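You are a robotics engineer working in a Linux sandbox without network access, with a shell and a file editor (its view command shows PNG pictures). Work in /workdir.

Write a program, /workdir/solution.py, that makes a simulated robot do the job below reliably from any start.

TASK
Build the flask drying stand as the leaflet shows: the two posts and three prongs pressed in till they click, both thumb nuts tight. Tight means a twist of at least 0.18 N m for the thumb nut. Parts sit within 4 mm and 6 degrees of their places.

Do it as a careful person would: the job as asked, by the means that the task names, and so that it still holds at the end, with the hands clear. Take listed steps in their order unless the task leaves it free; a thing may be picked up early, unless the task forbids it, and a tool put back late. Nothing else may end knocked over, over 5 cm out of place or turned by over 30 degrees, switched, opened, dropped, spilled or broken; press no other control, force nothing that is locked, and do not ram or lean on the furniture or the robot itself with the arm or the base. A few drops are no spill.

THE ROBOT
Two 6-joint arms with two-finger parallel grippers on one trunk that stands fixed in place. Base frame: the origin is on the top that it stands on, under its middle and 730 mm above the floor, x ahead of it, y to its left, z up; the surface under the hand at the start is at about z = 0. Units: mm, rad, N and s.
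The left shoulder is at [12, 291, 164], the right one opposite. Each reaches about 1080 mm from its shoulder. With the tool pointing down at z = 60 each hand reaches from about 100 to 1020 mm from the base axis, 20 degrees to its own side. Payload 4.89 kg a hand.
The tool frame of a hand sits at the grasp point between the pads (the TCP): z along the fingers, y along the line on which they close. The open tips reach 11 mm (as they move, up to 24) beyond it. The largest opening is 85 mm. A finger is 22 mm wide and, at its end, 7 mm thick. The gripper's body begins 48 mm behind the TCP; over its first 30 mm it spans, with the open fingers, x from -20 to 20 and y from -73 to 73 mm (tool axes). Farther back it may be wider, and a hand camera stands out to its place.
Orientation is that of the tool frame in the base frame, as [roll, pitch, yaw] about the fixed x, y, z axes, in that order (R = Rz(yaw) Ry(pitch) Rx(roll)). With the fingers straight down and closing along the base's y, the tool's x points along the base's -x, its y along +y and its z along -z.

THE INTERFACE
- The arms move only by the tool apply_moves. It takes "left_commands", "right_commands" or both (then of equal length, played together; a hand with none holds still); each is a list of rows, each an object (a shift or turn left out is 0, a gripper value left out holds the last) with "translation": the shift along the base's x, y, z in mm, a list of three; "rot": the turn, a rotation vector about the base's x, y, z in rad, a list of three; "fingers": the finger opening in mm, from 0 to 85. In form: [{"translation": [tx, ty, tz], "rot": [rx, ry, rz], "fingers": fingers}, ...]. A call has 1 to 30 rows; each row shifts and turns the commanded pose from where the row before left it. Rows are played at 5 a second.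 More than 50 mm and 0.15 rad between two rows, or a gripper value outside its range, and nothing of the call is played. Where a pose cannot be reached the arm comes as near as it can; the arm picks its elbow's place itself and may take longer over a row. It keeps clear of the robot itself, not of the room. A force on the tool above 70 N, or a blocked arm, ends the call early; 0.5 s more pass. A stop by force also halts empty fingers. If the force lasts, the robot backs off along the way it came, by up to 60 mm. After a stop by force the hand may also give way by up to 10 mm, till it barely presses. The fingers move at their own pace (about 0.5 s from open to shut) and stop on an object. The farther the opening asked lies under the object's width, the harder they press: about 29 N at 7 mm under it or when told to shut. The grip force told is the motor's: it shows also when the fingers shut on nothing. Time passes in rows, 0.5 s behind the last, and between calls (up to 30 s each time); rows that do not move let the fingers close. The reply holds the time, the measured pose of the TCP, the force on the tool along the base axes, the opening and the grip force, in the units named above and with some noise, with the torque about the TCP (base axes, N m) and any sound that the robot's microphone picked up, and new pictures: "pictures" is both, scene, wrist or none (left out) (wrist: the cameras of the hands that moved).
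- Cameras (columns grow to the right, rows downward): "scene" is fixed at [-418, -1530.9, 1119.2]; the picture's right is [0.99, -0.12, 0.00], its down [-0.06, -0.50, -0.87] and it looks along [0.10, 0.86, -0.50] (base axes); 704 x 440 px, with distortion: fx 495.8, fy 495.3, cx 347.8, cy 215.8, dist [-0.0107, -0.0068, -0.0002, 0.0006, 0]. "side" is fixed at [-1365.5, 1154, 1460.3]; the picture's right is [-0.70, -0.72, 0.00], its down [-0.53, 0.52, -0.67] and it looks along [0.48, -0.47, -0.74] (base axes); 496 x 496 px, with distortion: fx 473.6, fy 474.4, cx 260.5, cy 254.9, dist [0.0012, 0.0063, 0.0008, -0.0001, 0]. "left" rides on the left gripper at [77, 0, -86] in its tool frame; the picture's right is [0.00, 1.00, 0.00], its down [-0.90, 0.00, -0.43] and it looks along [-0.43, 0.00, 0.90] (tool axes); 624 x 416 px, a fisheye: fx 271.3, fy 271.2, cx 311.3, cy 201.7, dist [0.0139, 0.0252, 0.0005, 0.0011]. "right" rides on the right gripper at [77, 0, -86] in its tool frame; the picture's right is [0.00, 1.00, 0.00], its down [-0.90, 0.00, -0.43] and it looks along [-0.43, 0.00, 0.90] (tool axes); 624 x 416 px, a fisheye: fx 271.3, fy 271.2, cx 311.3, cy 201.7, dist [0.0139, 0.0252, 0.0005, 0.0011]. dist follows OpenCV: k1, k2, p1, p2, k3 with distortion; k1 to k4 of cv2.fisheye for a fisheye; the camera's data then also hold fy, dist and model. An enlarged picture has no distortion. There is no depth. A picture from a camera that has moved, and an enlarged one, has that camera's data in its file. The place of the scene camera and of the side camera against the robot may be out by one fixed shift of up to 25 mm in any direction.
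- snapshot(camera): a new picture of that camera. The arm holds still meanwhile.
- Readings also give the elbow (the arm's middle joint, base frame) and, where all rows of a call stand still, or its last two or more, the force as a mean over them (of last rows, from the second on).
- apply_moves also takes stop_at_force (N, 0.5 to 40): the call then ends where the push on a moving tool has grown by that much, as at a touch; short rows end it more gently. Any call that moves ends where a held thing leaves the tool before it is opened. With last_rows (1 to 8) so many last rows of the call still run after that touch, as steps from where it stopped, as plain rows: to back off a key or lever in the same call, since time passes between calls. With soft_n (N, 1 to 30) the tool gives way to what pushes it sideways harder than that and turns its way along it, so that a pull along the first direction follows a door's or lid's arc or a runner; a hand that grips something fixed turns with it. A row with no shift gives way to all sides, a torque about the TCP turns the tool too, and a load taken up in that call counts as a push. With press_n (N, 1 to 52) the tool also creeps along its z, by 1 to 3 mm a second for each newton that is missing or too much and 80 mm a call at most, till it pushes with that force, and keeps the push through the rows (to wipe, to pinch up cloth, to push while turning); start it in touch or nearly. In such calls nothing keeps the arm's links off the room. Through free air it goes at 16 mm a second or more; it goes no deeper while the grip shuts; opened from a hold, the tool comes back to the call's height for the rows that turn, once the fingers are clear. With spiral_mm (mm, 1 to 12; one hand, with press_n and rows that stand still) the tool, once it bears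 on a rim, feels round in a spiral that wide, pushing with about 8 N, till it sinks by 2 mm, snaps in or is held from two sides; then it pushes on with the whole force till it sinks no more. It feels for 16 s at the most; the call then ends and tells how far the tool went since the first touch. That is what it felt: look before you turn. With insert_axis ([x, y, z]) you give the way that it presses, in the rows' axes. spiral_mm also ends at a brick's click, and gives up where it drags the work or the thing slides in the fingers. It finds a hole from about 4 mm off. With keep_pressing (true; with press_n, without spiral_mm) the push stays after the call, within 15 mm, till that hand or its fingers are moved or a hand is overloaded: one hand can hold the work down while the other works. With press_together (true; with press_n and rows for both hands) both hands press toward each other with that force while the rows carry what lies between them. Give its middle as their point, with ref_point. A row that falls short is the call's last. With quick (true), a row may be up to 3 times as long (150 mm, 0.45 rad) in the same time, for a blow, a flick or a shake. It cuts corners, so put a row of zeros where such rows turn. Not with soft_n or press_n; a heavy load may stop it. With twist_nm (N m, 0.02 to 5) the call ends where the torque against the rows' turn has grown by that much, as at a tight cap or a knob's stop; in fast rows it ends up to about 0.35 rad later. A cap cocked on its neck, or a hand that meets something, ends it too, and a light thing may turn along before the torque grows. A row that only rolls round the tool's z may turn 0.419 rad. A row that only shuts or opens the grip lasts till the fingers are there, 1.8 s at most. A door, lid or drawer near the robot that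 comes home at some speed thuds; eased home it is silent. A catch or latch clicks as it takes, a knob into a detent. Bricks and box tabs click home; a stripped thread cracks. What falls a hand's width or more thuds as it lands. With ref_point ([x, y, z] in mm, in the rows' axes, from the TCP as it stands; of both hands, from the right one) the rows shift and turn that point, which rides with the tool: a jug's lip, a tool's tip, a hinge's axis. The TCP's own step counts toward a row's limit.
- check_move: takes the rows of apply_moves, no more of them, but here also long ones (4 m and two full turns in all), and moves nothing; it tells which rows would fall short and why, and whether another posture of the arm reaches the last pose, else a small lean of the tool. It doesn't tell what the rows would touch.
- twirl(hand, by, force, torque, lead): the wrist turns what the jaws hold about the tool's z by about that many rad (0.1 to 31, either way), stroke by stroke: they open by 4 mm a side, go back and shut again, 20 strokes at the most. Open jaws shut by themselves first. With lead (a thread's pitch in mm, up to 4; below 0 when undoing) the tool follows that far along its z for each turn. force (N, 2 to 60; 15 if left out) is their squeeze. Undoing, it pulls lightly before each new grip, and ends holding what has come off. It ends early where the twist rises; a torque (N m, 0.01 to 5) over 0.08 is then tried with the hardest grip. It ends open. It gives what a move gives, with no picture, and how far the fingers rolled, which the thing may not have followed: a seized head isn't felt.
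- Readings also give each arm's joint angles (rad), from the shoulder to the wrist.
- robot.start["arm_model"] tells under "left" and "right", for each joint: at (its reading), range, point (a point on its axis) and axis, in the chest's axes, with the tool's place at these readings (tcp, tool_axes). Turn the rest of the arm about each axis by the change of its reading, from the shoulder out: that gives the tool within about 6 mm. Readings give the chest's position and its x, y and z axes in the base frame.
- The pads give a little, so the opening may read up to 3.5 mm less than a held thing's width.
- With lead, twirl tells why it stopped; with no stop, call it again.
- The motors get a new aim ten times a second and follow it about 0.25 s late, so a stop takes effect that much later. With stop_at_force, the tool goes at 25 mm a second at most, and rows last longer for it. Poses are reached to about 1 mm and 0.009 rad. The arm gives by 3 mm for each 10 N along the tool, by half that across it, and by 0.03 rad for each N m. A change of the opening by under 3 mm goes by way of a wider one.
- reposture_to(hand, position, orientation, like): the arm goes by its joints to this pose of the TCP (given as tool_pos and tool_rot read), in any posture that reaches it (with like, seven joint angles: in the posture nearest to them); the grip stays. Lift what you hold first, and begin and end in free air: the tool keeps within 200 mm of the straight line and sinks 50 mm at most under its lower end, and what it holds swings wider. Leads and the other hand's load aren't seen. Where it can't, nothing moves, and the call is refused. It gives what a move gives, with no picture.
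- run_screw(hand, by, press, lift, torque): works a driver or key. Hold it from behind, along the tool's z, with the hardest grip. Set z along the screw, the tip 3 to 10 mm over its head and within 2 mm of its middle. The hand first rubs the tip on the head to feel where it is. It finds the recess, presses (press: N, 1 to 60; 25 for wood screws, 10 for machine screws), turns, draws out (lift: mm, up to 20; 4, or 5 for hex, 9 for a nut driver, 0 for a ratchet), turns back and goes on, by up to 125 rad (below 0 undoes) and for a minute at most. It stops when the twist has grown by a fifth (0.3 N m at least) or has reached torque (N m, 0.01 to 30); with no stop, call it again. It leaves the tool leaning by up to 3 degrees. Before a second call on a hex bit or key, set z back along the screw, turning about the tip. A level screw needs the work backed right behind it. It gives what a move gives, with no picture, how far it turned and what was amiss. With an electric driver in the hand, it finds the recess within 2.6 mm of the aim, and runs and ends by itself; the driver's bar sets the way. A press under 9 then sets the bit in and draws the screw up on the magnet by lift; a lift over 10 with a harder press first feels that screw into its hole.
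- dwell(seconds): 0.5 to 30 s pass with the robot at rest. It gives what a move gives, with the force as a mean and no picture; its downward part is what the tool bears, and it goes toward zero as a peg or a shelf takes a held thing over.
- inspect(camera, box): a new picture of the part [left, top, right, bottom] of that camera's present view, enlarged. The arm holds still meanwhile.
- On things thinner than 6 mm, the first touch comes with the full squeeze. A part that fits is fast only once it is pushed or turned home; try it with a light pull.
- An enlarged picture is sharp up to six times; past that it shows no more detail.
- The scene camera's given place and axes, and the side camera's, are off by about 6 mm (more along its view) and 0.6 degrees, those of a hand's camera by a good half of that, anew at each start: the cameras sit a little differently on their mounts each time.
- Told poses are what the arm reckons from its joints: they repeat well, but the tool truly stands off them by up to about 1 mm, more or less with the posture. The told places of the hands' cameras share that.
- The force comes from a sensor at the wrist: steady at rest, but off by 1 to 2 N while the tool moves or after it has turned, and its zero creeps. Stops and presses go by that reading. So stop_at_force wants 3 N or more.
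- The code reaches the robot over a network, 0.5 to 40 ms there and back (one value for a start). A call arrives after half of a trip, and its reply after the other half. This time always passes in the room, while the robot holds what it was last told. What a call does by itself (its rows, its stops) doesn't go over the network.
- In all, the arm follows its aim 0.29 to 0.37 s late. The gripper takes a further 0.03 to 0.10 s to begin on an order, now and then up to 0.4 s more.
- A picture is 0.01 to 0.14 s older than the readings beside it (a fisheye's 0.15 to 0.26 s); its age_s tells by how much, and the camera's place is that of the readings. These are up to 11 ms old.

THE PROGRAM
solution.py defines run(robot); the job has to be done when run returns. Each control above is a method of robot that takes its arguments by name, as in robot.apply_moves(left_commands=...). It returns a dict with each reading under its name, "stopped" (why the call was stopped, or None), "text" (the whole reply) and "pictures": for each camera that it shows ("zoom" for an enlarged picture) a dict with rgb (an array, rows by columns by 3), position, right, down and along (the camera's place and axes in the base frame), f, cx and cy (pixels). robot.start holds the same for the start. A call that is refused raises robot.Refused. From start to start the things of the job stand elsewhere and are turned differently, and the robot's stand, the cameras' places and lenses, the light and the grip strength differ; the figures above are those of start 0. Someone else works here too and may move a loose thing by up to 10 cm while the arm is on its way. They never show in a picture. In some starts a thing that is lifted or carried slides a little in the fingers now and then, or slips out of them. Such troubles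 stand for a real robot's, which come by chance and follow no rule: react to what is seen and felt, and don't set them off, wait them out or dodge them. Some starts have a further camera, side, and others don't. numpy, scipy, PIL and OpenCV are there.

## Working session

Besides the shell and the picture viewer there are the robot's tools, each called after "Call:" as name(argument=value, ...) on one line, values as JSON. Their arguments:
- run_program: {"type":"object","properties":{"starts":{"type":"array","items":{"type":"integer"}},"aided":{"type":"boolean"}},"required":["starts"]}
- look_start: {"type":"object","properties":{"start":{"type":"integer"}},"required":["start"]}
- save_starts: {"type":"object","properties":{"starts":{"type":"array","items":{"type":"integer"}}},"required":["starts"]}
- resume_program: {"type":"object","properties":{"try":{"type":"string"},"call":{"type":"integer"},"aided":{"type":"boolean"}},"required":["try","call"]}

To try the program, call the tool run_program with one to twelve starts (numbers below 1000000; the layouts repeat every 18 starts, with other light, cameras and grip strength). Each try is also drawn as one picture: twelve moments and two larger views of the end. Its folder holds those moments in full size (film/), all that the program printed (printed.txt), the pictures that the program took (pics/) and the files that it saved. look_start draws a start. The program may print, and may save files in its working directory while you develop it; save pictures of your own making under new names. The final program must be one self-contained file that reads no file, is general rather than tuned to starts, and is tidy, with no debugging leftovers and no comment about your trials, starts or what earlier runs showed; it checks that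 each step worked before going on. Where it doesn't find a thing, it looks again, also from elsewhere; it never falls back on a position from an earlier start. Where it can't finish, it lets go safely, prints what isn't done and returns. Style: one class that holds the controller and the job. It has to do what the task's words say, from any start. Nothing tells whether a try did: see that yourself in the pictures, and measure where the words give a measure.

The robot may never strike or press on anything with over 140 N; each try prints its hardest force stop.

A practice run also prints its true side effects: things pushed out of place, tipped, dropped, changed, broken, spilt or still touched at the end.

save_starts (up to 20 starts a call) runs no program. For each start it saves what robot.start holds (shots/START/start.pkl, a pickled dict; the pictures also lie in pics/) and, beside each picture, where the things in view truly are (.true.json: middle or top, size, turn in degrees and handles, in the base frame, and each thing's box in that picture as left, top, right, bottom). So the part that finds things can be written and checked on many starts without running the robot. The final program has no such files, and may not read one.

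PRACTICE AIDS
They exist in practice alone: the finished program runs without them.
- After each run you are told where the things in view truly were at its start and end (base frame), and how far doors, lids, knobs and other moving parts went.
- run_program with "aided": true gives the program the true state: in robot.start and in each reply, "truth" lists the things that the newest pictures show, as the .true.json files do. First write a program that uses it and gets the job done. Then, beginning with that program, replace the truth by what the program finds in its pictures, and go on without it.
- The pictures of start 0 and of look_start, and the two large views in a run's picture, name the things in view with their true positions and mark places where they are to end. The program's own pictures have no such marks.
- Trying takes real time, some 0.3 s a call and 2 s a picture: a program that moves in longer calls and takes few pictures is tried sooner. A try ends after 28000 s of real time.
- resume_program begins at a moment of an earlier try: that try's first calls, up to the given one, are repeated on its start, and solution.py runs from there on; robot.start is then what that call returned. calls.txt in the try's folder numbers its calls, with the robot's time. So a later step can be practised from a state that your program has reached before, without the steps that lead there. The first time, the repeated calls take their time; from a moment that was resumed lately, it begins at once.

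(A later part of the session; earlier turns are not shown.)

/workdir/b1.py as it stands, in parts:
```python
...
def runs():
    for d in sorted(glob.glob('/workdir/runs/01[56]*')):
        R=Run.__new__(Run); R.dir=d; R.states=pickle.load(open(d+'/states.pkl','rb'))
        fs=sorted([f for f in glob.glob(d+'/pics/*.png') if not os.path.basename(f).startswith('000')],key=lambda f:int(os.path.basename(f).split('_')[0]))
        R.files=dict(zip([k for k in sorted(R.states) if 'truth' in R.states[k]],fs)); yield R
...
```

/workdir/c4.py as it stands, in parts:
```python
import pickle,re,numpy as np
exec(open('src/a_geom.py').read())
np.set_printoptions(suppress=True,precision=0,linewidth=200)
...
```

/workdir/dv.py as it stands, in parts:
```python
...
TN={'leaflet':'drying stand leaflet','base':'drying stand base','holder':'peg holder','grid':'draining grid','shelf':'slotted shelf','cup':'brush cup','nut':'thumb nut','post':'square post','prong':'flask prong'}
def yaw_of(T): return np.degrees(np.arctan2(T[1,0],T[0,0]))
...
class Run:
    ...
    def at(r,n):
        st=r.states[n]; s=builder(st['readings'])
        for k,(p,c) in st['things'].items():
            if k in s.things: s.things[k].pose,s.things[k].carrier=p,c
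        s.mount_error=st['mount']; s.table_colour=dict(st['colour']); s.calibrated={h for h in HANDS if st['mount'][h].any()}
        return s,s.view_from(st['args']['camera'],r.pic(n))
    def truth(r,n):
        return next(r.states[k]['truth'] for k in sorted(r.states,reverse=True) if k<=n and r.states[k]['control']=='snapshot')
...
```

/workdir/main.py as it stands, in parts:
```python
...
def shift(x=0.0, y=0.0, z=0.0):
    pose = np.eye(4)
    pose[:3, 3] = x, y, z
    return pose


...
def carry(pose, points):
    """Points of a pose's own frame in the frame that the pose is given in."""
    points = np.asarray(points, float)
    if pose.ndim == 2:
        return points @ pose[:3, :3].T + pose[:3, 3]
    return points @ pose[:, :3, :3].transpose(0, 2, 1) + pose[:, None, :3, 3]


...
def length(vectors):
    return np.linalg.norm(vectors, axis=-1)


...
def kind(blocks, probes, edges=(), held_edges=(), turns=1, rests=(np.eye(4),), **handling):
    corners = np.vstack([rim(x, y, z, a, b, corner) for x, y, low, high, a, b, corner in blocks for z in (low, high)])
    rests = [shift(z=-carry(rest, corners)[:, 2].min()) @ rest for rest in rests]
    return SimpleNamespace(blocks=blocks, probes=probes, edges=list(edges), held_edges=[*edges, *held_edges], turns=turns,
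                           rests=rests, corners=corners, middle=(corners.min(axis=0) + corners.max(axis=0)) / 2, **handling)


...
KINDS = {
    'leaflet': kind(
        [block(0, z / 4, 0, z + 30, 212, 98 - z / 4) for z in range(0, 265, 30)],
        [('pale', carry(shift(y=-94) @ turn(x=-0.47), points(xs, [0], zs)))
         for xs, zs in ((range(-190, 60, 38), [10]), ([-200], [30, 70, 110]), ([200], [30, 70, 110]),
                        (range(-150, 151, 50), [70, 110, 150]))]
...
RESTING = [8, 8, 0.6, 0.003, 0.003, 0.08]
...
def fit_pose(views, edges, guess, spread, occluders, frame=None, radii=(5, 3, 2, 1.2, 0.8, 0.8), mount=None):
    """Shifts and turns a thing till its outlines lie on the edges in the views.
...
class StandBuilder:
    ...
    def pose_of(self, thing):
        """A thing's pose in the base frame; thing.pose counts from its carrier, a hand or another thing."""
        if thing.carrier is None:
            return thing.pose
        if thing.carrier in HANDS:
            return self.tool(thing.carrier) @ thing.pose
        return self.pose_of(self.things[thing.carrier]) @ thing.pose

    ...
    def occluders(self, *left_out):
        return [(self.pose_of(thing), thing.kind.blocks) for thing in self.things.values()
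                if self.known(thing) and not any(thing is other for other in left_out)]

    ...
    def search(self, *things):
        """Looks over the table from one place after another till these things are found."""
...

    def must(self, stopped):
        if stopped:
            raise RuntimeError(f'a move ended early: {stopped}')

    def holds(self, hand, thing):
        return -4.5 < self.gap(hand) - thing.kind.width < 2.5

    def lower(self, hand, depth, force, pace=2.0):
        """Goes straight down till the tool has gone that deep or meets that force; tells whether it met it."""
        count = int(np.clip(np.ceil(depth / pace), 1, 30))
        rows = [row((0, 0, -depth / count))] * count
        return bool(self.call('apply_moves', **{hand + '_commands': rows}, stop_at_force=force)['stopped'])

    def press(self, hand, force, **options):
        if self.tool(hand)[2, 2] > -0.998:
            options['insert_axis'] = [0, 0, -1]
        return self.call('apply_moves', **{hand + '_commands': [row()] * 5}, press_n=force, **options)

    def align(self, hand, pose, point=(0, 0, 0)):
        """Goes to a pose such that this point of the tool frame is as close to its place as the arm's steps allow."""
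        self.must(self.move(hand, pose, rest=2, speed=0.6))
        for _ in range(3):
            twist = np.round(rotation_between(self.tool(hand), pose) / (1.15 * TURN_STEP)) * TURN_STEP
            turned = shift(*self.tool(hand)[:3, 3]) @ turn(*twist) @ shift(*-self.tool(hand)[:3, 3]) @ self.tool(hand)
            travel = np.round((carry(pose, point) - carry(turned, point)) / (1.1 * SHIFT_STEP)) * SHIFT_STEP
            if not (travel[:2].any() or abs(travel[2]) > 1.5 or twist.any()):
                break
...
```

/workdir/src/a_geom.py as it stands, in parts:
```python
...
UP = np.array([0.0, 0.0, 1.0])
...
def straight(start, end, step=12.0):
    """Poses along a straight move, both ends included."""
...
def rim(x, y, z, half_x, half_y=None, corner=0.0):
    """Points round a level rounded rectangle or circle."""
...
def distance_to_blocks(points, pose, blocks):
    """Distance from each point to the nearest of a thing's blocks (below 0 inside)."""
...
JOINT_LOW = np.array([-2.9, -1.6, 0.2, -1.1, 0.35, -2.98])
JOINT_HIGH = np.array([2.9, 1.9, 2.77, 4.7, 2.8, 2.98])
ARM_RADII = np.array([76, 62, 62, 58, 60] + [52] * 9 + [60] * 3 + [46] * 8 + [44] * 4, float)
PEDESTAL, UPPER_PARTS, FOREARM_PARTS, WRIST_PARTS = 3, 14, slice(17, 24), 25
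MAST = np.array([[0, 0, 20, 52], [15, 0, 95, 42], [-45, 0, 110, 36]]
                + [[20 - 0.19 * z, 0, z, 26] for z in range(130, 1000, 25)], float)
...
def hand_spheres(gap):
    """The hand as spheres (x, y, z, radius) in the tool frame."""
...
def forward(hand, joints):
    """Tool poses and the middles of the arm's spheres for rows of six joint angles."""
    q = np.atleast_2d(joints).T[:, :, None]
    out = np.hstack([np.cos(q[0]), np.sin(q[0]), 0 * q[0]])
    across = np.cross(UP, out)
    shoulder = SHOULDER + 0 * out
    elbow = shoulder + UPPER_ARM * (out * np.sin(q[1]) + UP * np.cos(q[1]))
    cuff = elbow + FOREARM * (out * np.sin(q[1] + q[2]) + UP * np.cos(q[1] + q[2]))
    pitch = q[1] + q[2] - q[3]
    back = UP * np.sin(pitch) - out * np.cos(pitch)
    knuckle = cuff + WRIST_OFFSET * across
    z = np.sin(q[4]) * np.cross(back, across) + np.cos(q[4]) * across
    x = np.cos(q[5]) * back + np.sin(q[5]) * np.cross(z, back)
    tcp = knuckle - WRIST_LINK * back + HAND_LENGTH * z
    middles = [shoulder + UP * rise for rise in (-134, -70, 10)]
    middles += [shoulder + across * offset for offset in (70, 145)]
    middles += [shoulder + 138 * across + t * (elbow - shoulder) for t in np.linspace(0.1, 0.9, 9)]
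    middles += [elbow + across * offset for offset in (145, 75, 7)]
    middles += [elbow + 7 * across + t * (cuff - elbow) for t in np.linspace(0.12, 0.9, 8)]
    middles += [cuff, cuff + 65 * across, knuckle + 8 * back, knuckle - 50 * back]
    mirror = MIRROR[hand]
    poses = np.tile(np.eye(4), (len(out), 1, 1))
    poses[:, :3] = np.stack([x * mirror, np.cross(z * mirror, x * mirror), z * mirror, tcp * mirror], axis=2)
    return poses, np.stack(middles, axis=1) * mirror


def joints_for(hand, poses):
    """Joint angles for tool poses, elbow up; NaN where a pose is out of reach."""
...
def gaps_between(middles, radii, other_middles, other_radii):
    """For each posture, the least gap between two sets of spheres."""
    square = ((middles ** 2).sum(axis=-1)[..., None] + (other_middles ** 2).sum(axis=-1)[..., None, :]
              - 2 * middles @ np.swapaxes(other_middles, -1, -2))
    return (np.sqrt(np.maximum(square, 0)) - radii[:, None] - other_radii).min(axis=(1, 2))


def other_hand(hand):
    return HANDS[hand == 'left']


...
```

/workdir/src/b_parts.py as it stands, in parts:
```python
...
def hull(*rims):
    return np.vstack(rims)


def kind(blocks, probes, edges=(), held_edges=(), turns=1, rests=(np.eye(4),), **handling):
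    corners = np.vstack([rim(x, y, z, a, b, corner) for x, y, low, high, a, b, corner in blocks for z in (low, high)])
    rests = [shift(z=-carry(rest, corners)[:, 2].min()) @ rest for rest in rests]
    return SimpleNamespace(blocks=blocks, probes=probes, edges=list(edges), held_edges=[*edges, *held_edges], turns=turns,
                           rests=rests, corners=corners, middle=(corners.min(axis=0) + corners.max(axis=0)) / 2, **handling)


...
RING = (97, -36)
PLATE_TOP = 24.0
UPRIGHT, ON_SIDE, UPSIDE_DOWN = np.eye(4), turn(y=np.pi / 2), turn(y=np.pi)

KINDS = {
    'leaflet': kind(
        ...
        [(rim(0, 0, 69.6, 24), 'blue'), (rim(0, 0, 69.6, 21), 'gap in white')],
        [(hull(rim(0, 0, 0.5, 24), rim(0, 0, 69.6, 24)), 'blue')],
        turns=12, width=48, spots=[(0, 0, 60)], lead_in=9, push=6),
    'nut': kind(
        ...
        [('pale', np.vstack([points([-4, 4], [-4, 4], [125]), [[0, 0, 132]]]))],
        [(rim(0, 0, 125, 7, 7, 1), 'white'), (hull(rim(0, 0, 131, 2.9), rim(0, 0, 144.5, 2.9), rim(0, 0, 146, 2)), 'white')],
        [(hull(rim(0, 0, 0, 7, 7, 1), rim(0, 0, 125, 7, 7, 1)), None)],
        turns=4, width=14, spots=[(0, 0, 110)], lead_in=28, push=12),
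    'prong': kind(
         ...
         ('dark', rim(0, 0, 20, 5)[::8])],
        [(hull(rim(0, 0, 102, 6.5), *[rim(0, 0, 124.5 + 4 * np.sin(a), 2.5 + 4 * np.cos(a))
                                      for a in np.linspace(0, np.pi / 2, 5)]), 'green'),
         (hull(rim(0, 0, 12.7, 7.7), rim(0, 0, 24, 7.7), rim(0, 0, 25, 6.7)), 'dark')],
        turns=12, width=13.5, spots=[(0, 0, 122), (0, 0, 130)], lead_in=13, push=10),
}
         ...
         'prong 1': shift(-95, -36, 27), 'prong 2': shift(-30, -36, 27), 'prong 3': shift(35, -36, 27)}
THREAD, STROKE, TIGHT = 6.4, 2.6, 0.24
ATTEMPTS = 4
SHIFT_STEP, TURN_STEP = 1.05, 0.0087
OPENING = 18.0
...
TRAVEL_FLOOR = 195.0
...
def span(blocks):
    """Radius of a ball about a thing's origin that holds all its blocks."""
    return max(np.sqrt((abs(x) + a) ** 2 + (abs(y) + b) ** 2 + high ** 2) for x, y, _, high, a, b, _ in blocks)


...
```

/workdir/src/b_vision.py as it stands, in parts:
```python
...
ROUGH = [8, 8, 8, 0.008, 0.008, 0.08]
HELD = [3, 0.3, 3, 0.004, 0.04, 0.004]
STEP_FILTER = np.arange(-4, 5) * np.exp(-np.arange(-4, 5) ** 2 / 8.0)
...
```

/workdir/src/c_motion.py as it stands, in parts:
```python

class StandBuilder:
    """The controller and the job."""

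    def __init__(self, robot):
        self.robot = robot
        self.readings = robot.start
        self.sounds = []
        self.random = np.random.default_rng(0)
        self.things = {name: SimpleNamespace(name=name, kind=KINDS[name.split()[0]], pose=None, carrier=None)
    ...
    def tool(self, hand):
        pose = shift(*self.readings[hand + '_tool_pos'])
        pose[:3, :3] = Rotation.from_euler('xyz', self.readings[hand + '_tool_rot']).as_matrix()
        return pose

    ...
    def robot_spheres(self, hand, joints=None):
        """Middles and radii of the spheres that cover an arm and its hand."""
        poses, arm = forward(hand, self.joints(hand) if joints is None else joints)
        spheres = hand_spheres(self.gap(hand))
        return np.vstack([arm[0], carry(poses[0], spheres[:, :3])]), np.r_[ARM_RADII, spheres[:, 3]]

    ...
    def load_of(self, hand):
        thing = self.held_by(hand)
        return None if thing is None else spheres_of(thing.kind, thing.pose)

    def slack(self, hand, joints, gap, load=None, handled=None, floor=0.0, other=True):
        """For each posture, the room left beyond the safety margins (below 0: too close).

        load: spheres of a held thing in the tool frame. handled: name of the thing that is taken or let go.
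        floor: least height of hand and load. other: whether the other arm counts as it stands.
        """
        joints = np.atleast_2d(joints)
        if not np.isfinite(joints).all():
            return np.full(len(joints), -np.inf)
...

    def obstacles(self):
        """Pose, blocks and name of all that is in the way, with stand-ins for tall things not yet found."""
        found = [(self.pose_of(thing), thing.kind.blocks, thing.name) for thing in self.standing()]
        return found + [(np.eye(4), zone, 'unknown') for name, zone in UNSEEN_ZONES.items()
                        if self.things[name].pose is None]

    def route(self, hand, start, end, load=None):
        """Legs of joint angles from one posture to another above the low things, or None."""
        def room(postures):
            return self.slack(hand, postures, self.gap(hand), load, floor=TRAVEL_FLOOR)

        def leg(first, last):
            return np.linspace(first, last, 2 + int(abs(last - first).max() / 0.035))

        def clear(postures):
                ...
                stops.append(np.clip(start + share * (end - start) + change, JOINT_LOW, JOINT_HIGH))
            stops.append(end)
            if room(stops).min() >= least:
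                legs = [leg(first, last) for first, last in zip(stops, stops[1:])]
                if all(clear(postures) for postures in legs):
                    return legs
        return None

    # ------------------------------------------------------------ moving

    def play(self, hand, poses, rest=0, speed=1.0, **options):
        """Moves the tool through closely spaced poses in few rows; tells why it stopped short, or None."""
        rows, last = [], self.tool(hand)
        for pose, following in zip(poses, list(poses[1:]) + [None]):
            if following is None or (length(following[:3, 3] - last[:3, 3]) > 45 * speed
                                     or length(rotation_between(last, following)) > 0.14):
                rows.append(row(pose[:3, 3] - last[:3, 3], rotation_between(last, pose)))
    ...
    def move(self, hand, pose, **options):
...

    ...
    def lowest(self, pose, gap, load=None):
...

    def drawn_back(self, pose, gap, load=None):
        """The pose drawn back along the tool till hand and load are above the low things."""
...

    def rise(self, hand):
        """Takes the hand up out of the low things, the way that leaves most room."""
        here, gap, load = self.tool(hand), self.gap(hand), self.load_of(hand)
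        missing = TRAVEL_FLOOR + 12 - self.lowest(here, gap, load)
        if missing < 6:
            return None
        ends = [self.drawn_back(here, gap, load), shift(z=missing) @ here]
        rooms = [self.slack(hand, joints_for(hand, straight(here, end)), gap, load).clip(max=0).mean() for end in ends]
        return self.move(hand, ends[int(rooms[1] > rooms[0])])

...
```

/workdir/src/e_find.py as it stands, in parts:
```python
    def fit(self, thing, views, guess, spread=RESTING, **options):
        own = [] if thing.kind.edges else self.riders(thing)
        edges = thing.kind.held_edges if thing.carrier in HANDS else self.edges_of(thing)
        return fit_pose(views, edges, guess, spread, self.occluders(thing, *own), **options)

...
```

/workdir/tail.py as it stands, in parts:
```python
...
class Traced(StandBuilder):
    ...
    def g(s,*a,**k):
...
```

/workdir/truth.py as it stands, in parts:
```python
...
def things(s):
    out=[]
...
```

```bash
cd /workdir && grep -ho "HEARD.*" runs/01[56]*/log.txt | sort | uniq -c | sort -rn | head -20; grep -h "snapshot\|inspect" runs/016_start3/calls.txt | head -3; echo; grep -h -B2 -A3 "HEARD.*thud" runs/016_start5/log.txt runs/015*/log.txt | head -20 | cut -c1-160; grep -c . runs/016_start10/calls.txt; grep -h -A8 "> insert" runs/016_start10/log.txt | grep -E "insert|stop_at|press_n" | sed -E "s/^ +//; s/stopped in row ([0-9]+) \([a-z]+ hand\): /r\1 /; s/ +/ /g; s/'//g; s/the force on the tool changed by.*now l//" | cut -c1-150
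```

```text
    206 HEARD snap
    173 HEARD pop
      8 HEARD thud
      2 HEARD thud, thud
      1 HEARD snap right joints allow a turn about the tool's z of: [3.84, -2.269] the right tool went since the first touch: [-2.0, 0.9, -14.3]
      1 HEARD snap right joints allow a turn about the tool's z of: [3.84, -2.094] the right tool went since the first touch: [-0.1, 0.6, -1.0]
      1 HEARD snap right joints allow a turn about the tool's z of: [2.618, -3.316] the right tool went since the first touch: [0.3, 0.8, -0.8]
      1 HEARD snap left joints allow a turn about the tool's z of: [4.887, -1.047] the left tool went since the first touch: [-0.3, 0.5, -0.9]
      1 HEARD snap left joints allow a turn about the tool's z of: [0.349, -5.76] the left tool went since the first touch: [-1.2, -1.5, -13.5]
6 12.9 s snapshot
7 13.8 s inspect
11 25.0 s snapshot

  #561 t867 mv2 r  [274.9, 170.2, 231.2] F [-0.2, -2.1, -2.8] Tz 0.03 g 27.5  
  #562 t871 mv15 r  [107.3, -66.2, 235.1] F [-0.5, -1.3, -2.2] Tz 0.03 g 27.5  
  #563 t872 mv2 r  [107.4, -66.2, 235.1] F [-0.3, -1.3, -0.1] Tz 0.03 g 46.1  HEARD thud
  #564 snapshot right 
  > track nut 2
   #565 inspect right [273, 110, 343, 180]
320
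> insert grid right True
#85 t139 mv13 r {stop_at_force: 4.5} [317.5, 159.2, 47.5] F [0.0, -0.2, 1.5] Tz 0.0 g 56.2 STOP r13 the force on the tool changed by as much as was as
#86 t141 mv5 r {press_n: 6} [317.6, 159.2, 47.4] F [-1.8, -3.8, 6.7] Tz -0.01 g 56.2 
> insert cup right True
#119 t188 mv9 r {stop_at_force: 4.5} [309.6, 32.5, 84.8] F [-0.2, 0.0, 0.7] Tz 0.01 g 48.0 STOP r9  
#120 t190 mv5 r {press_n: 6} [309.7, 32.6, 84.7] F [-1.1, -1.1, 5.3] Tz 0.03 g 48.0 
> insert post 1 right True
#150 t231 mv18 r {stop_at_force: 4.5} [403.9, 223.3, 133.0] F [-0.1, 0.6, -2.1] Tz 0.02 g 14.0 STOP r18 the force on the tool changed by as much as wa
#151 t233 mv5 r {press_n: 12} [403.9, 223.4, 133.0] F [-2.2, -3.0, 12.1] Tz 0.04 g 14.0 
> insert post 2 right True
#179 t272 mv19 r {stop_at_force: 4.5} [390.6, 22.9, 132.9] F [0.1, 0.4, -2.0] Tz 0.0 g 14.0 STOP r19 the force on the tool changed by as much as was a
#180 t274 mv5 r {press_n: 12} [390.7, 23.0, 132.9] F [-2.4, -2.3, 11.9] Tz 0.02 g 14.0 
> insert shelf left True
#214 t322 mv15 l {stop_at_force: 4.5} [397.3, 123.4, 172.3] F [0.0, -0.5, 0.5] Tz 0.01 g 56.2 STOP r15  
#215 t324 mv5 l {press_n: 6} [397.3, 123.1, 172.3] F [1.1, 0.5, 4.9] Tz 0.01 g 56.2 
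> insert prong 1 left True
#243 t366 mv11 l {stop_at_force: 4.5} [322.9, 223.7, 149.4] F [0.3, 0.3, -3.1] Tz 0.01 g 13.3 STOP r11  HEARD snap
#244 t368 mv5 l {press_n: 10} [322.9, 223.4, 149.4] F [-2.0, 4.0, 8.0] Tz 0.02 g 13.3 
> insert prong 2 left True
#274 t409 mv11 l {stop_at_force: 4.5} [318.8, 157.4, 150.0] F [0.3, -0.3, -2.0] Tz -0.01 g 13.7 STOP r11  HEARD snap
#275 t411 mv5 l {press_n: 10} [318.9, 157.4, 150.0] F [-1.5, 0.4, 8.6] Tz 0.02 g 13.7 
> insert prong 3 left True
#313 t462 mv11 l {stop_at_force: 4.5} [314.1, 93.1, 151.0] F [-0.6, 2.3, -1.5] Tz 0.02 g 13.7 STOP r11  HEARD snap
#314 t464 mv5 l {press_n: 10} [314.2, 93.2, 151.0] F [-2.2, 2.3, 8.0] Tz 0.02 g 13.7 
```

```bash
cd /workdir && python3 - <<'E'
import glob,re,collections
out=collections.defaultdict(list)
for d in sorted(glob.glob('runs/01[56]*')):
    L=open(d+'/log.txt').read().split('\n')
    for i,l in enumerate(L):
        m=re.search(r'> verify (\w+)',l)
        if m:
            b=''
            for k in L[i+1:i+25]:
                f=re.search(r'fit (\w+) ?\d? q ([\d.]+) seen ([\d.]+) moved \[(.*?)\]',k)
                if f and f.group(1)=='base' and not b: b='b%s/%s'%(f.group(2)[1:],f.group(3)[1:])
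                if f and f.group(1)==m.group(1):
                    v=[float(x) for x in f.group(4).split()]
                    out[m.group(1)].append('%s q%s/%s xy%.1f z%.1f'%(b,f.group(2)[1:],f.group(3)[1:],(v[0]**2+v[1]**2)**.5,v[2])); break
for k,v in out.items(): print(k,' | '.join(v))
E
```

```text
grid b.82/.81 q.00/.48 xy1.0 z0.8 | b.82/.81 q.00/.42 xy0.8 z0.1 | b.82/.82 q.00/.50 xy1.1 z0.1 | b.83/.83 q.00/.42 xy0.6 z0.7 | b.87/.82 q.00/.46 xy0.5 z0.1 | b.90/.81 q.00/.47 xy0.3 z0.1 | b.84/.85 q.00/.47 xy0.6 z0.2 | b.80/.85 q.00/.48 xy0.4 z0.4
cup b.86/.44 q.89/.00 xy0.7 z1.0 | b.80/.45 q.91/.00 xy0.4 z0.2 | b.85/.44 q.87/.00 xy0.8 z0.6 | b.92/.64 q.88/.00 xy0.6 z-0.1 | b.96/.41 q.91/.00 xy1.1 z0.7 | b.00/.60 q.87/.00 xy1.1 z0.4 | b.98/.43 q.93/.00 xy1.0 z-0.1 | b.00/.59 q.90/.00 xy0.8 z0.3 | b.00/.64 q.90/.00 xy0.6 z0.3
post b.91/.52 q.80/.00 xy0.7 z0.4 | b.89/.44 q.84/.00 xy0.6 z-0.3 | b.84/.50 q.76/.00 xy0.2 z-0.4 | b.90/.45 q.82/.00 xy0.3 z-1.8 | b.82/.39 q.85/.00 xy1.2 z0.2 | b.86/.48 q.86/.00 xy1.0 z0.1 | b.91/.54 q.85/.00 xy0.3 z0.2 | b.93/.52 q.86/.00 xy0.8 z0.6 | b.87/.44 q.84/.00 xy0.3 z-0.2 | b.98/.70 q.84/.00 xy0.8 z-0.1 | b.98/.71 q.83/.00 xy1.1 z0.5 | b.89/.45 q.88/.00 xy1.2 z0.6 | b.91/.39 q.84/.00 xy0.6 z-1.1 | b.95/.69 q.72/.00 xy0.4 z-1.6 | b.93/.53 q.79/.00 xy1.0 z-1.2 | b.85/.40 q.71/.00 xy0.5 z0.6 | b.96/.67 q.70/.00 xy1.2 z0.3 | b.95/.53 q.77/.00 xy0.7 z-0.2 | b.94/.69 q.63/.00 xy1.3 z-0.2 | b.92/.60 q.75/.00 xy0.8 z-0.8
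shelf b.77/.31 q.96/.84 xy0.7 z0.5 | b.91/.28 q.96/.82 xy0.8 z1.6 | b.84/.31 q.89/.84 xy0.7 z0.8 | b.93/.63 q.95/.86 xy0.4 z1.0 | b.85/.30 q.98/.66 xy0.4 z0.4 | b.91/.53 q.94/.84 xy0.2 z-0.6 | b.90/.53 q.90/.83 xy0.8 z1.1 | b.91/.51 q.95/.85 xy0.9 z0.2
prong b.93/.26 q.71/.00 xy1.3 z3.4 | b.90/.20 q.62/.00 xy0.2 z2.4 | b.92/.12 q.72/.00 xy1.5 z4.3 | b.75/.27 q.70/.00 xy1.2 z3.4 | b.82/.20 q.62/.00 xy0.7 z2.1 | b.96/.11 q.68/.00 xy0.8 z4.4 | b.90/.42 q.70/.00 xy0.8 z4.9 | b.81/.50 q.69/.00 xy1.6 z3.9 | b.85/.44 q.68/.00 xy1.1 z3.9 | b.95/.46 q.72/.00 xy1.0 z4.5 | b.85/.57 q.70/.00 xy0.5 z3.4 | b.98/.38 q.73/.00 xy1.0 z5.4 | b.90/.51 q.71/.00 xy0.8 z4.2 | b.93/.64 q.70/.00 xy1.1 z4.4 | b.85/.27 q.69/.00 xy1.4 z4.8 | b.98/.56 q.72/.00 xy0.9 z4.3 | b.99/.52 q.72/.00 xy1.0 z4.9 | b.96/.43 q.69/.00 xy1.2 z4.9 | b.90/.26 q.68/.00 xy1.5 z4.1 | b.82/.18 q.69/.00 xy1.0 z4.5 | b.82/.14 q.72/.00 xy1.5 z4.1 | b.94/.46 q.72/.00 xy0.9 z5.1 | b.94/.53 q.70/.00 xy0.8 z4.9 | b.91/.45 q.70/.00 xy1.1 z4.8 | b.00/.45 q.71/.00 xy0.8 z4.5 | b.97/.40 q.71/.00 xy1.1 z4.6 | b.92/.30 q.70/.00 xy1.2 z4.5
```

```bash
cd /workdir && cat > b2.py <<'E'
from b1 import *
import collections
tip=KINDS['prong'].edges[0][0]
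PS={'white':[(top,'white'),(stud,'white')],'none':[(top,None),(stud,None)],'cool':[(top,'cool'),(stud,None)],'cool2':[(top,'cool'),(stud,'cool')],'mix':[(top,'cool'),(top,'white'),(stud,'white')]}
res=collections.defaultdict(list)
for R in runs():
    L=open(R.dir+'/log.txt').read().split('\n')
    for i,l in enumerate(L):
        m=re.search(r'fit (post \d|prong \d) q',l); k=re.search(r'#(\d+) inspect',L[i-1])
        if not(m and k): continue
        n=int(k.group(1)); s,v=R.at(n); th=s.things[m.group(1)]; P=s.pose_of(th)
        tr=min([t for t in R.truth(n) if t['name']==TN[th.name[:-2]]],key=lambda t:length(t['centre']-carry(P,th.kind.middle)))
        if length(tr['centre']-carry(P,th.kind.middle))>6: continue
        for nm,E in (PS if th.name[:4]=='post' else {'tip':[(tip,'green')],'both':KINDS['prong'].edges}).items():
            f=fit_pose([v],E,shift(1.5,-1.5)@P,RESTING,s.occluders(th)); g=fit_pose([v],E,P@shift(0,15),RESTING,s.occluders(th))
            res[nm,th.carrier].append((f.quality,length((carry(f.pose,th.kind.middle)-tr['centre'])[:2]),g.quality if length((g.pose-P)[:2,3])>5 else 0,abs((yaw_of(f.pose)-tr['yaw']+45)%90-45)))
for k,v in sorted(res.items()):
    v=np.array(v); print(k,len(v),'q',np.percentile(v[:,0],[0,10,50]),'err',np.percentile(v[:,1],[50,90,100]),'neg',np.percentile(v[:,2],[50,90,100]),'yaw',np.percentile(v[:,3],[50,90,100]))
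E
python3 b2.py
```

```text
Traceback (most recent call last):
  File "/workdir/b2.py", line 12, in <module>
    tr=min([t for t in R.truth(n) if t['name']==TN[th.name[:-2]]],key=lambda t:length(t['centre']-carry(P,th.kind.middle)))
  File "/workdir/b2.py", line 12, in <lambda>
    tr=min([t for t in R.truth(n) if t['name']==TN[th.name[:-2]]],key=lambda t:length(t['centre']-carry(P,th.kind.middle)))
                                                                                                  ~~~~~^^^^^^^^^^^^^^^^^^
  File "/workdir/main.py", line 40, in carry
    if pose.ndim == 2:
       ^^^^^^^^^
AttributeError: 'NoneType' object has no attribute 'ndim'
```

```bash
cd /workdir && sed -i 's/th=s.things\[m.group(1)\]; P=s.pose_of(th)/th=s.things[m.group(1)]\n        if not s.known(th): continue\n        P=s.pose_of(th)/' b2.py && python3 b2.py
```

```text
Traceback (most recent call last):
  File "/workdir/b2.py", line 19, in <module>
    for k,v in sorted(res.items()):
               ~~~~~~^^^^^^^^^^^^^
TypeError: '<' not supported between instances of 'NoneType' and 'str'
```

```bash
cd /workdir && sed -i 's/res\[nm,th.carrier\]/res[nm,str(th.carrier)]/' b2.py && python3 b2.py | grep -v None
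```

```text
('both', 'base') 27 q [0.55 0.55 0.62] err [0.6  0.99 1.24] neg [0.08 0.14 0.2 ] yaw [ 0.69 14.79 35.03]
('both', 'holder') 60 q [0.61 0.8  0.89] err [0.68 1.21 3.77] neg [0.07 0.13 0.17] yaw [ 0.68 15.42 35.58]
('cool', 'base') 28 q [0.   0.41 0.7 ] err [0.55 2.12 2.86] neg [0.02 0.14 0.23] yaw [0.34 0.63 0.82]
('cool', 'holder') 77 q [0.37 0.8  0.85] err [0.62 1.23 3.19] neg [0.14 0.19 0.33] yaw [0.22 0.44 0.62]
('cool2', 'base') 28 q [0.   0.29 0.56] err [0.49 1.61 2.86] neg [0.   0.06 0.12] yaw [0.37 0.63 0.94]
('cool2', 'holder') 77 q [0.56 0.57 0.59] err [0.57 1.19 1.43] neg [0.1  0.16 0.18] yaw [0.19 0.44 0.59]
('mix', 'base') 28 q [0.   0.42 0.73] err [0.5  1.61 2.86] neg [0.06 0.09 0.13] yaw [0.4  0.65 0.79]
('mix', 'holder') 77 q [0.31 0.76 0.81] err [0.69 1.22 2.9 ] neg [0.09 0.12 0.25] yaw [0.19 0.43 0.58]
('none', 'base') 28 q [0.   0.52 0.81] err [0.45 1.65 2.86] neg [0.17 0.28 0.35] yaw [0.47 0.86 1.92]
('none', 'holder') 77 q [0.38 0.8  0.86] err [0.7  1.23 3.2 ] neg [0.24 0.4  0.54] yaw [0.2  0.44 0.58]
('tip', 'base') 27 q [0.59 0.64 0.76] err [0.66 0.99 1.63] neg [0.04 0.18 0.2 ] yaw [ 0.94 14.8  34.53]
('tip', 'holder') 60 q [0.61 0.8  0.98] err [0.77 1.35 3.8 ] neg [0.02 0.12 0.2 ] yaw [ 0.72 15.45 35.73]
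('white', 'base') 28 q [0.   0.43 0.76] err [0.47 1.56 2.86] neg [0.09 0.13 0.15] yaw [0.45 0.75 0.87]
('white', 'holder') 77 q [0.3  0.66 0.77] err [0.77 1.34 3.44] neg [0.14 0.17 0.26] yaw [0.25 0.53 0.82]
```

```bash
cd /workdir && cp -r src src_v1 && python3 - <<'E'
import re
def sub(path,old,new,count=1):
    s=open(path).read(); assert s.count(old)>=1,(path,old); open(path,'w').write(s.replace(old,new) if count==0 else s.replace(old,new,count))
g='src/a_geom.py'
sub(g,"""ARM_RADII = np.array([76, 62, 62, 58, 60] + [52] * 9 + [60] * 3 + [46] * 8 + [44] * 4, float)
PEDESTAL, UPPER_PARTS, FOREARM_PARTS, WRIST_PARTS = 3, 14, slice(17, 24), 25
""","""ARM_RADII = np.array([76, 62, 62] + [58, 60, 62] + [24] * 3 + [52] * 9 + [60] * 3 + [46] * 8 + [44] * 4, float)
PEDESTAL, HOUSING, UPPER_PARTS, FOREARM_PARTS, WRIST_PARTS = 3, 9, 18, slice(21, 28), 29
PARKINGS = [np.array([swing, lean, bend, lean + bend, np.pi / 2, 0.0])
            for lean, bend in ((-0.25, 1.6), (-0.6, 1.6), (-0.2, 1.0))
            for swing in (-1.8, -2.5, -1.2, -0.8, -0.4, 0.0, 0.4)]
""")
sub(g,"""    middles += [shoulder + across * offset for offset in (70, 145)]
""","""    middles += [shoulder + across * offset for offset in (70, 115, 155)]
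    middles += [shoulder + 193 * across + 42 * (out * np.sin(angle) - UP * np.cos(angle)) for angle in (-0.9, 0, 0.9)]
""")
p='src/b_parts.py'
sub(p,"""def kind(blocks, probes, edges=(), held_edges=(), turns=1""","""def kind(blocks, probes, edges=(), side_edges=(), turns=1""")
sub(p,"held_edges=[*edges, *held_edges], turns=turns,","side_edges=list(side_edges or edges), turns=turns,")
sub(p,"""        [(hull(rim(0, 0, 0.5, 24), rim(0, 0, 69.6, 24)), 'blue')],
""","""        [(rim(0, 0, 69.6, 24), 'blue'), (rim(0, 0, 69.6, 21), 'gap in white'),
         (hull(rim(0, 0, 0.5, 24), rim(0, 0, 69.6, 24)), 'blue')],
""")
sub(p,"""        [(rim(0, 0, 125, 7, 7, 1), 'white'), (hull(rim(0, 0, 131, 2.9), rim(0, 0, 144.5, 2.9), rim(0, 0, 146, 2)), 'white')],
        [(hull(rim(0, 0, 0, 7, 7, 1), rim(0, 0, 125, 7, 7, 1)), None)],
""","""        [(rim(0, 0, 125, 7, 7, 1), 'cool'), (hull(rim(0, 0, 131, 2.9), rim(0, 0, 144.5, 2.9), rim(0, 0, 146, 2)), None)],
        [(rim(0, 0, 125, 7, 7, 1), None), (hull(rim(0, 0, 125, 2.9), rim(0, 0, 144.5, 2.9), rim(0, 0, 146, 2)), None),
         (hull(rim(0, 0, 0, 7, 7, 1), rim(0, 0, 125, 7, 7, 1)), None)],
""")
sub(p,"""        [(hull(rim(0, 0, 102, 6.5), *[rim(0, 0, 124.5 + 4 * np.sin(a), 2.5 + 4 * np.cos(a))
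                                      for a in np.linspace(0, np.pi / 2, 5)]), 'green'),
         (hull(rim(0, 0, 12.7, 7.7), rim(0, 0, 24, 7.7), rim(0, 0, 25, 6.7)), 'dark')],
""","""        [(PRONG_TIP, 'green')],
        [(PRONG_TIP, 'green'), (hull(rim(0, 0, 12.7, 7.7), rim(0, 0, 24, 7.7), rim(0, 0, 25, 6.7)), 'dark')],
""")
sub(p,"""PLATE_TOP = 24.0
""","""PLATE_TOP = 24.0
PRONG_TIP = hull(rim(0, 0, 102, 6.5), *[rim(0, 0, 124.5 + 4 * np.sin(angle), 2.5 + 4 * np.cos(angle))
                                       for angle in np.linspace(0, np.pi / 2, 5)])
""")
sub(p,"""THREAD, STROKE, TIGHT = 6.4, 2.6, 0.24
ATTEMPTS = 4
""","""THREAD, STROKE, TIGHT, TWIST_AIM = 6.4, 2.6, 0.21, 0.3
ATTEMPTS = 6
""")
sub('src/b_vision.py',"HELD = [3, 0.3, 3, 0.004, 0.04, 0.004]","HELD = [1.5, 0.3, 3, 0.004, 0.04, 0.004]")
sub('src/e_find.py',"thing.kind.held_edges if","thing.kind.side_edges if")

s=open('src/c_motion.py').read()
a=s.index("    def slack(self"); b=s.index("    def obstacles(self")
s=s[:a]+'''    def rooms(self, hand, joints, gap, load=None, handled=None, floor=0.0, other=None):
        """The room left beyond the safety margins (below 0: too close); a row for each hazard, a column for each posture.

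        The first row is that of the shoulder's housing, which no posture but the swing can mend.
        load: spheres of a held thing in the tool frame. handled: name of the thing that is taken or let go.
        floor: least height of hand and load. other: the other arm's joints; without them only its pedestal counts.
        """
        joints = np.atleast_2d(joints)
        if not np.isfinite(joints).all():
            return np.full((1, len(joints)), -np.inf)
        poses, arm = forward(hand, joints)
        spheres = hand_spheres(gap) if load is None else np.vstack([hand_spheres(gap), load])
        middles = np.concatenate([arm, carry(poses, spheres[:, :3])], axis=1)
        radii = np.r_[ARM_RADII, spheres[:, 3]]
        margins = np.where(radii > 30, 14.0, np.where(radii > 10, 7.0, 1.0))
        margins[:UPPER_PARTS] = 3.0
        others, other_radii = self.robot_spheres(other_hand(hand), other)
        count = PEDESTAL if other is None else None
        gripper = len(ARM_RADII) + 4
        apart = np.where(np.arange(len(radii)) < len(ARM_RADII) + len(hand_spheres(gap)), 28.0, -8.0 if handled else 8.0)
        wide = radii + apart
        rooms = [
            np.full(len(joints), np.inf),
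            gaps_between(middles[:, WRIST_PARTS:], wide[WRIST_PARTS:], arm[:, :UPPER_PARTS], radii[:UPPER_PARTS]) + 1,
            gaps_between(middles[:, gripper:], wide[gripper:], arm[:, FOREARM_PARTS], radii[FOREARM_PARTS]) - 2,
            gaps_between(middles, wide, others[:count], other_radii[:count]),
            gaps_between(middles, radii + apart.clip(6, 14), MAST[:, :3], MAST[:, 3]),
            (middles[:, UPPER_PARTS:, 2] - (radii + margins)[UPPER_PARTS:]).min(axis=1) - floor,
        ]
        low = np.flatnonzero((middles[..., 2] - radii).min(axis=0) < 320)
        low = low[low >= PEDESTAL]
        for pose, blocks, name in self.obstacles():
            chosen = low if name != handled else low[(radii[low] > 14) & (load is None)]
            chosen = chosen[(length(middles[:, chosen] - pose[:3, 3]) - radii[chosen]).min(axis=0) < span(blocks) + 40]
            distance = distance_to_blocks(middles[:, chosen], pose, blocks) - (radii + margins)[chosen]
            rooms[0] = np.minimum(rooms[0], distance[:, chosen < HOUSING].min(axis=1, initial=np.inf))
            rooms.append(distance[:, chosen >= HOUSING].min(axis=1, initial=np.inf) - 8 * (name == 'leaflet'))
        return np.array(rooms)

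    def slack(self, hand, poses, handled=None):
        """For each tool pose, the least room that the hand has with its present load and the other arm as it stands."""
        return self.rooms(hand, joints_for(hand, poses), self.gap(hand), self.load_of(hand), handled,
                          other=self.joints(other_hand(hand))).min(axis=0)

'''+s[b:]
a=s.index("    def route(self"); b=s.index("    # ------------------------------------------------------------ moving")
s=s[:a]+'''    def route(self, hand, end, other, tries):
        """Legs of joint angles to a posture, above the low things and past the other arm's posture; or None."""
        start, gap, load = self.joints(hand), self.gap(hand), self.load_of(hand)

        def room(postures):
            return self.rooms(hand, postures, gap, load, floor=TRAVEL_FLOOR, other=other)

        def leg(first, last):
            return np.linspace(first, last, 2 + int(abs(last - first).max() / 0.035))

        def clear(postures):
            return (room(postures[::4]) >= least).all() and (room(postures) >= least).all()

        if abs(end - start).max() < 0.01:
            return []
        direct = room(leg(start, end))
        least = np.minimum(0, direct[:, [0, -1]].min(axis=1, keepdims=True) - 1)
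        if (direct[:, -1] < np.minimum(-3, direct[:, 0])).any() or (direct[0] < least[0]).any():
            return None
        if (direct >= least).all():
            return [leg(start, end)]
        for attempt in range(tries):
            shares = (0.5,) if attempt % 2 else (0.1, 0.9)
            spread = np.array([0.3, 0.3, 0.4, 0.0, 0.1, 0.8]) * min(1.5, 0.3 + 2.5 * attempt / tries)
            lift = self.random.uniform(0, 0.4)
            stops = [start]
            for share in shares:
                change = self.random.normal(size=6) * spread - lift * np.array([0, 0.4, 0.6, 0, 0, 0])
                change[3] = change[1] + change[2]
                stops.append(np.clip(start + share * (end - start) + change, JOINT_LOW, JOINT_HIGH))
            stops.append(end)
            if (room(stops) >= least).all():
                legs = [leg(first, last) for first, last in zip(stops, stops[1:])]
                if all(clear(postures) for postures in legs):
                    return legs
        return None

    def ways_to(self, hand, postures):
        """Routes for both arms: the idle one clear of all these postures, then the hand to the last. None if there are none."""
        idle = other_hand(hand)
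        poses, arm = forward(hand, postures)
        spheres = hand_spheres(85)
        middles, radii = np.concatenate([arm, carry(poses, spheres[:, :3])], axis=1), np.r_[ARM_RADII, spheres[:, 3]]
        here, failures = self.joints(idle), 0
        for parked in [here] * int(here[0] < -1) + PARKINGS + [here]:
            others, other_radii = self.robot_spheres(idle, parked)
            if failures < 3 and gaps_between(middles, radii, others[PEDESTAL:], other_radii[PEDESTAL:]).min() > 28:
                aside = self.route(idle, parked, self.joints(hand), 24)
                legs = None if aside is None else self.route(hand, postures[-1], parked, 160)
                if legs is not None:
                    return {idle: aside, hand: legs}
                failures += aside is not None
        return None

'''+s[b:]
a=s.index("    def rise(self")
s=s[:a]+'''    def must(self, stopped):
        if stopped:
            raise Setback(f'a move ended early: {stopped}')

    def rise(self, hand):
        """Takes the hand up out of the low things, the way that leaves most room."""
        here, gap, load = self.tool(hand), self.gap(hand), self.load_of(hand)
        missing = TRAVEL_FLOOR + 12 - self.lowest(here, gap, load)
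        if missing > 6:
            ends = [self.drawn_back(here, gap, load), shift(z=missing) @ here]
            rooms = [self.slack(hand, straight(here, end)).clip(max=0).mean() for end in ends]
            self.must(self.move(hand, ends[int(rooms[1] > rooms[0])]))

    def follow(self, ways):
        for hand, legs in ways.items():
            for postures in legs:
                self.must(self.play(hand, forward(hand, postures)[0][1:], rest=2 * (postures is legs[-1])))

    def reach(self, hand, postures):
        """Goes to the last of these postures with the other arm clear of them all; tells whether there was a way."""
        self.rise(hand)
        ways = self.ways_to(hand, postures) if np.isfinite(postures).all() else None
        if ways is not None:
            self.follow(ways)
        return ways is not None
'''
s=s.replace('''class StandBuilder:''','''class Setback(Exception):
    """A step has not worked."""


class StandBuilder:''')
open('src/c_motion.py','w').write(s)
E
grep -n "reach(\|slack(\|RuntimeError" src/d_see.py src/e_find.py src/f_plan.py
```

```text
src/e_find.py:75:            if self.reach(hand, shift(x, side * y, 430) @ turn(z=side * np.radians(yaw)) @ DOWN):
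src/e_find.py:86:            raise RuntimeError(f'the {thing.name} is nowhere to be seen')
src/e_find.py:94:        poses = [pose for pose in poses if self.slack(hand, joints_for(hand, pose), 85, other=False)[0] > 0]
src/e_find.py:97:            if self.reach(hand, poses[index]):
src/e_find.py:112:        raise RuntimeError(f'the views of the base from the {hand} hand do not agree')
src/f_plan.py:7:    def reach(self, hand, pose, postures=None):
src/f_plan.py:18:        room = self.slack(hand, low, gap, handled=thing.name, other=False).min()
src/f_plan.py:20:            room = min(room, self.slack(hand, high, gap, load, handled=thing.name, other=False).min())
src/f_plan.py:60:                lowest = carry(tool, points([-11, 11], [0], [finger_reach(shape.width)]))[:, 2].min()
```

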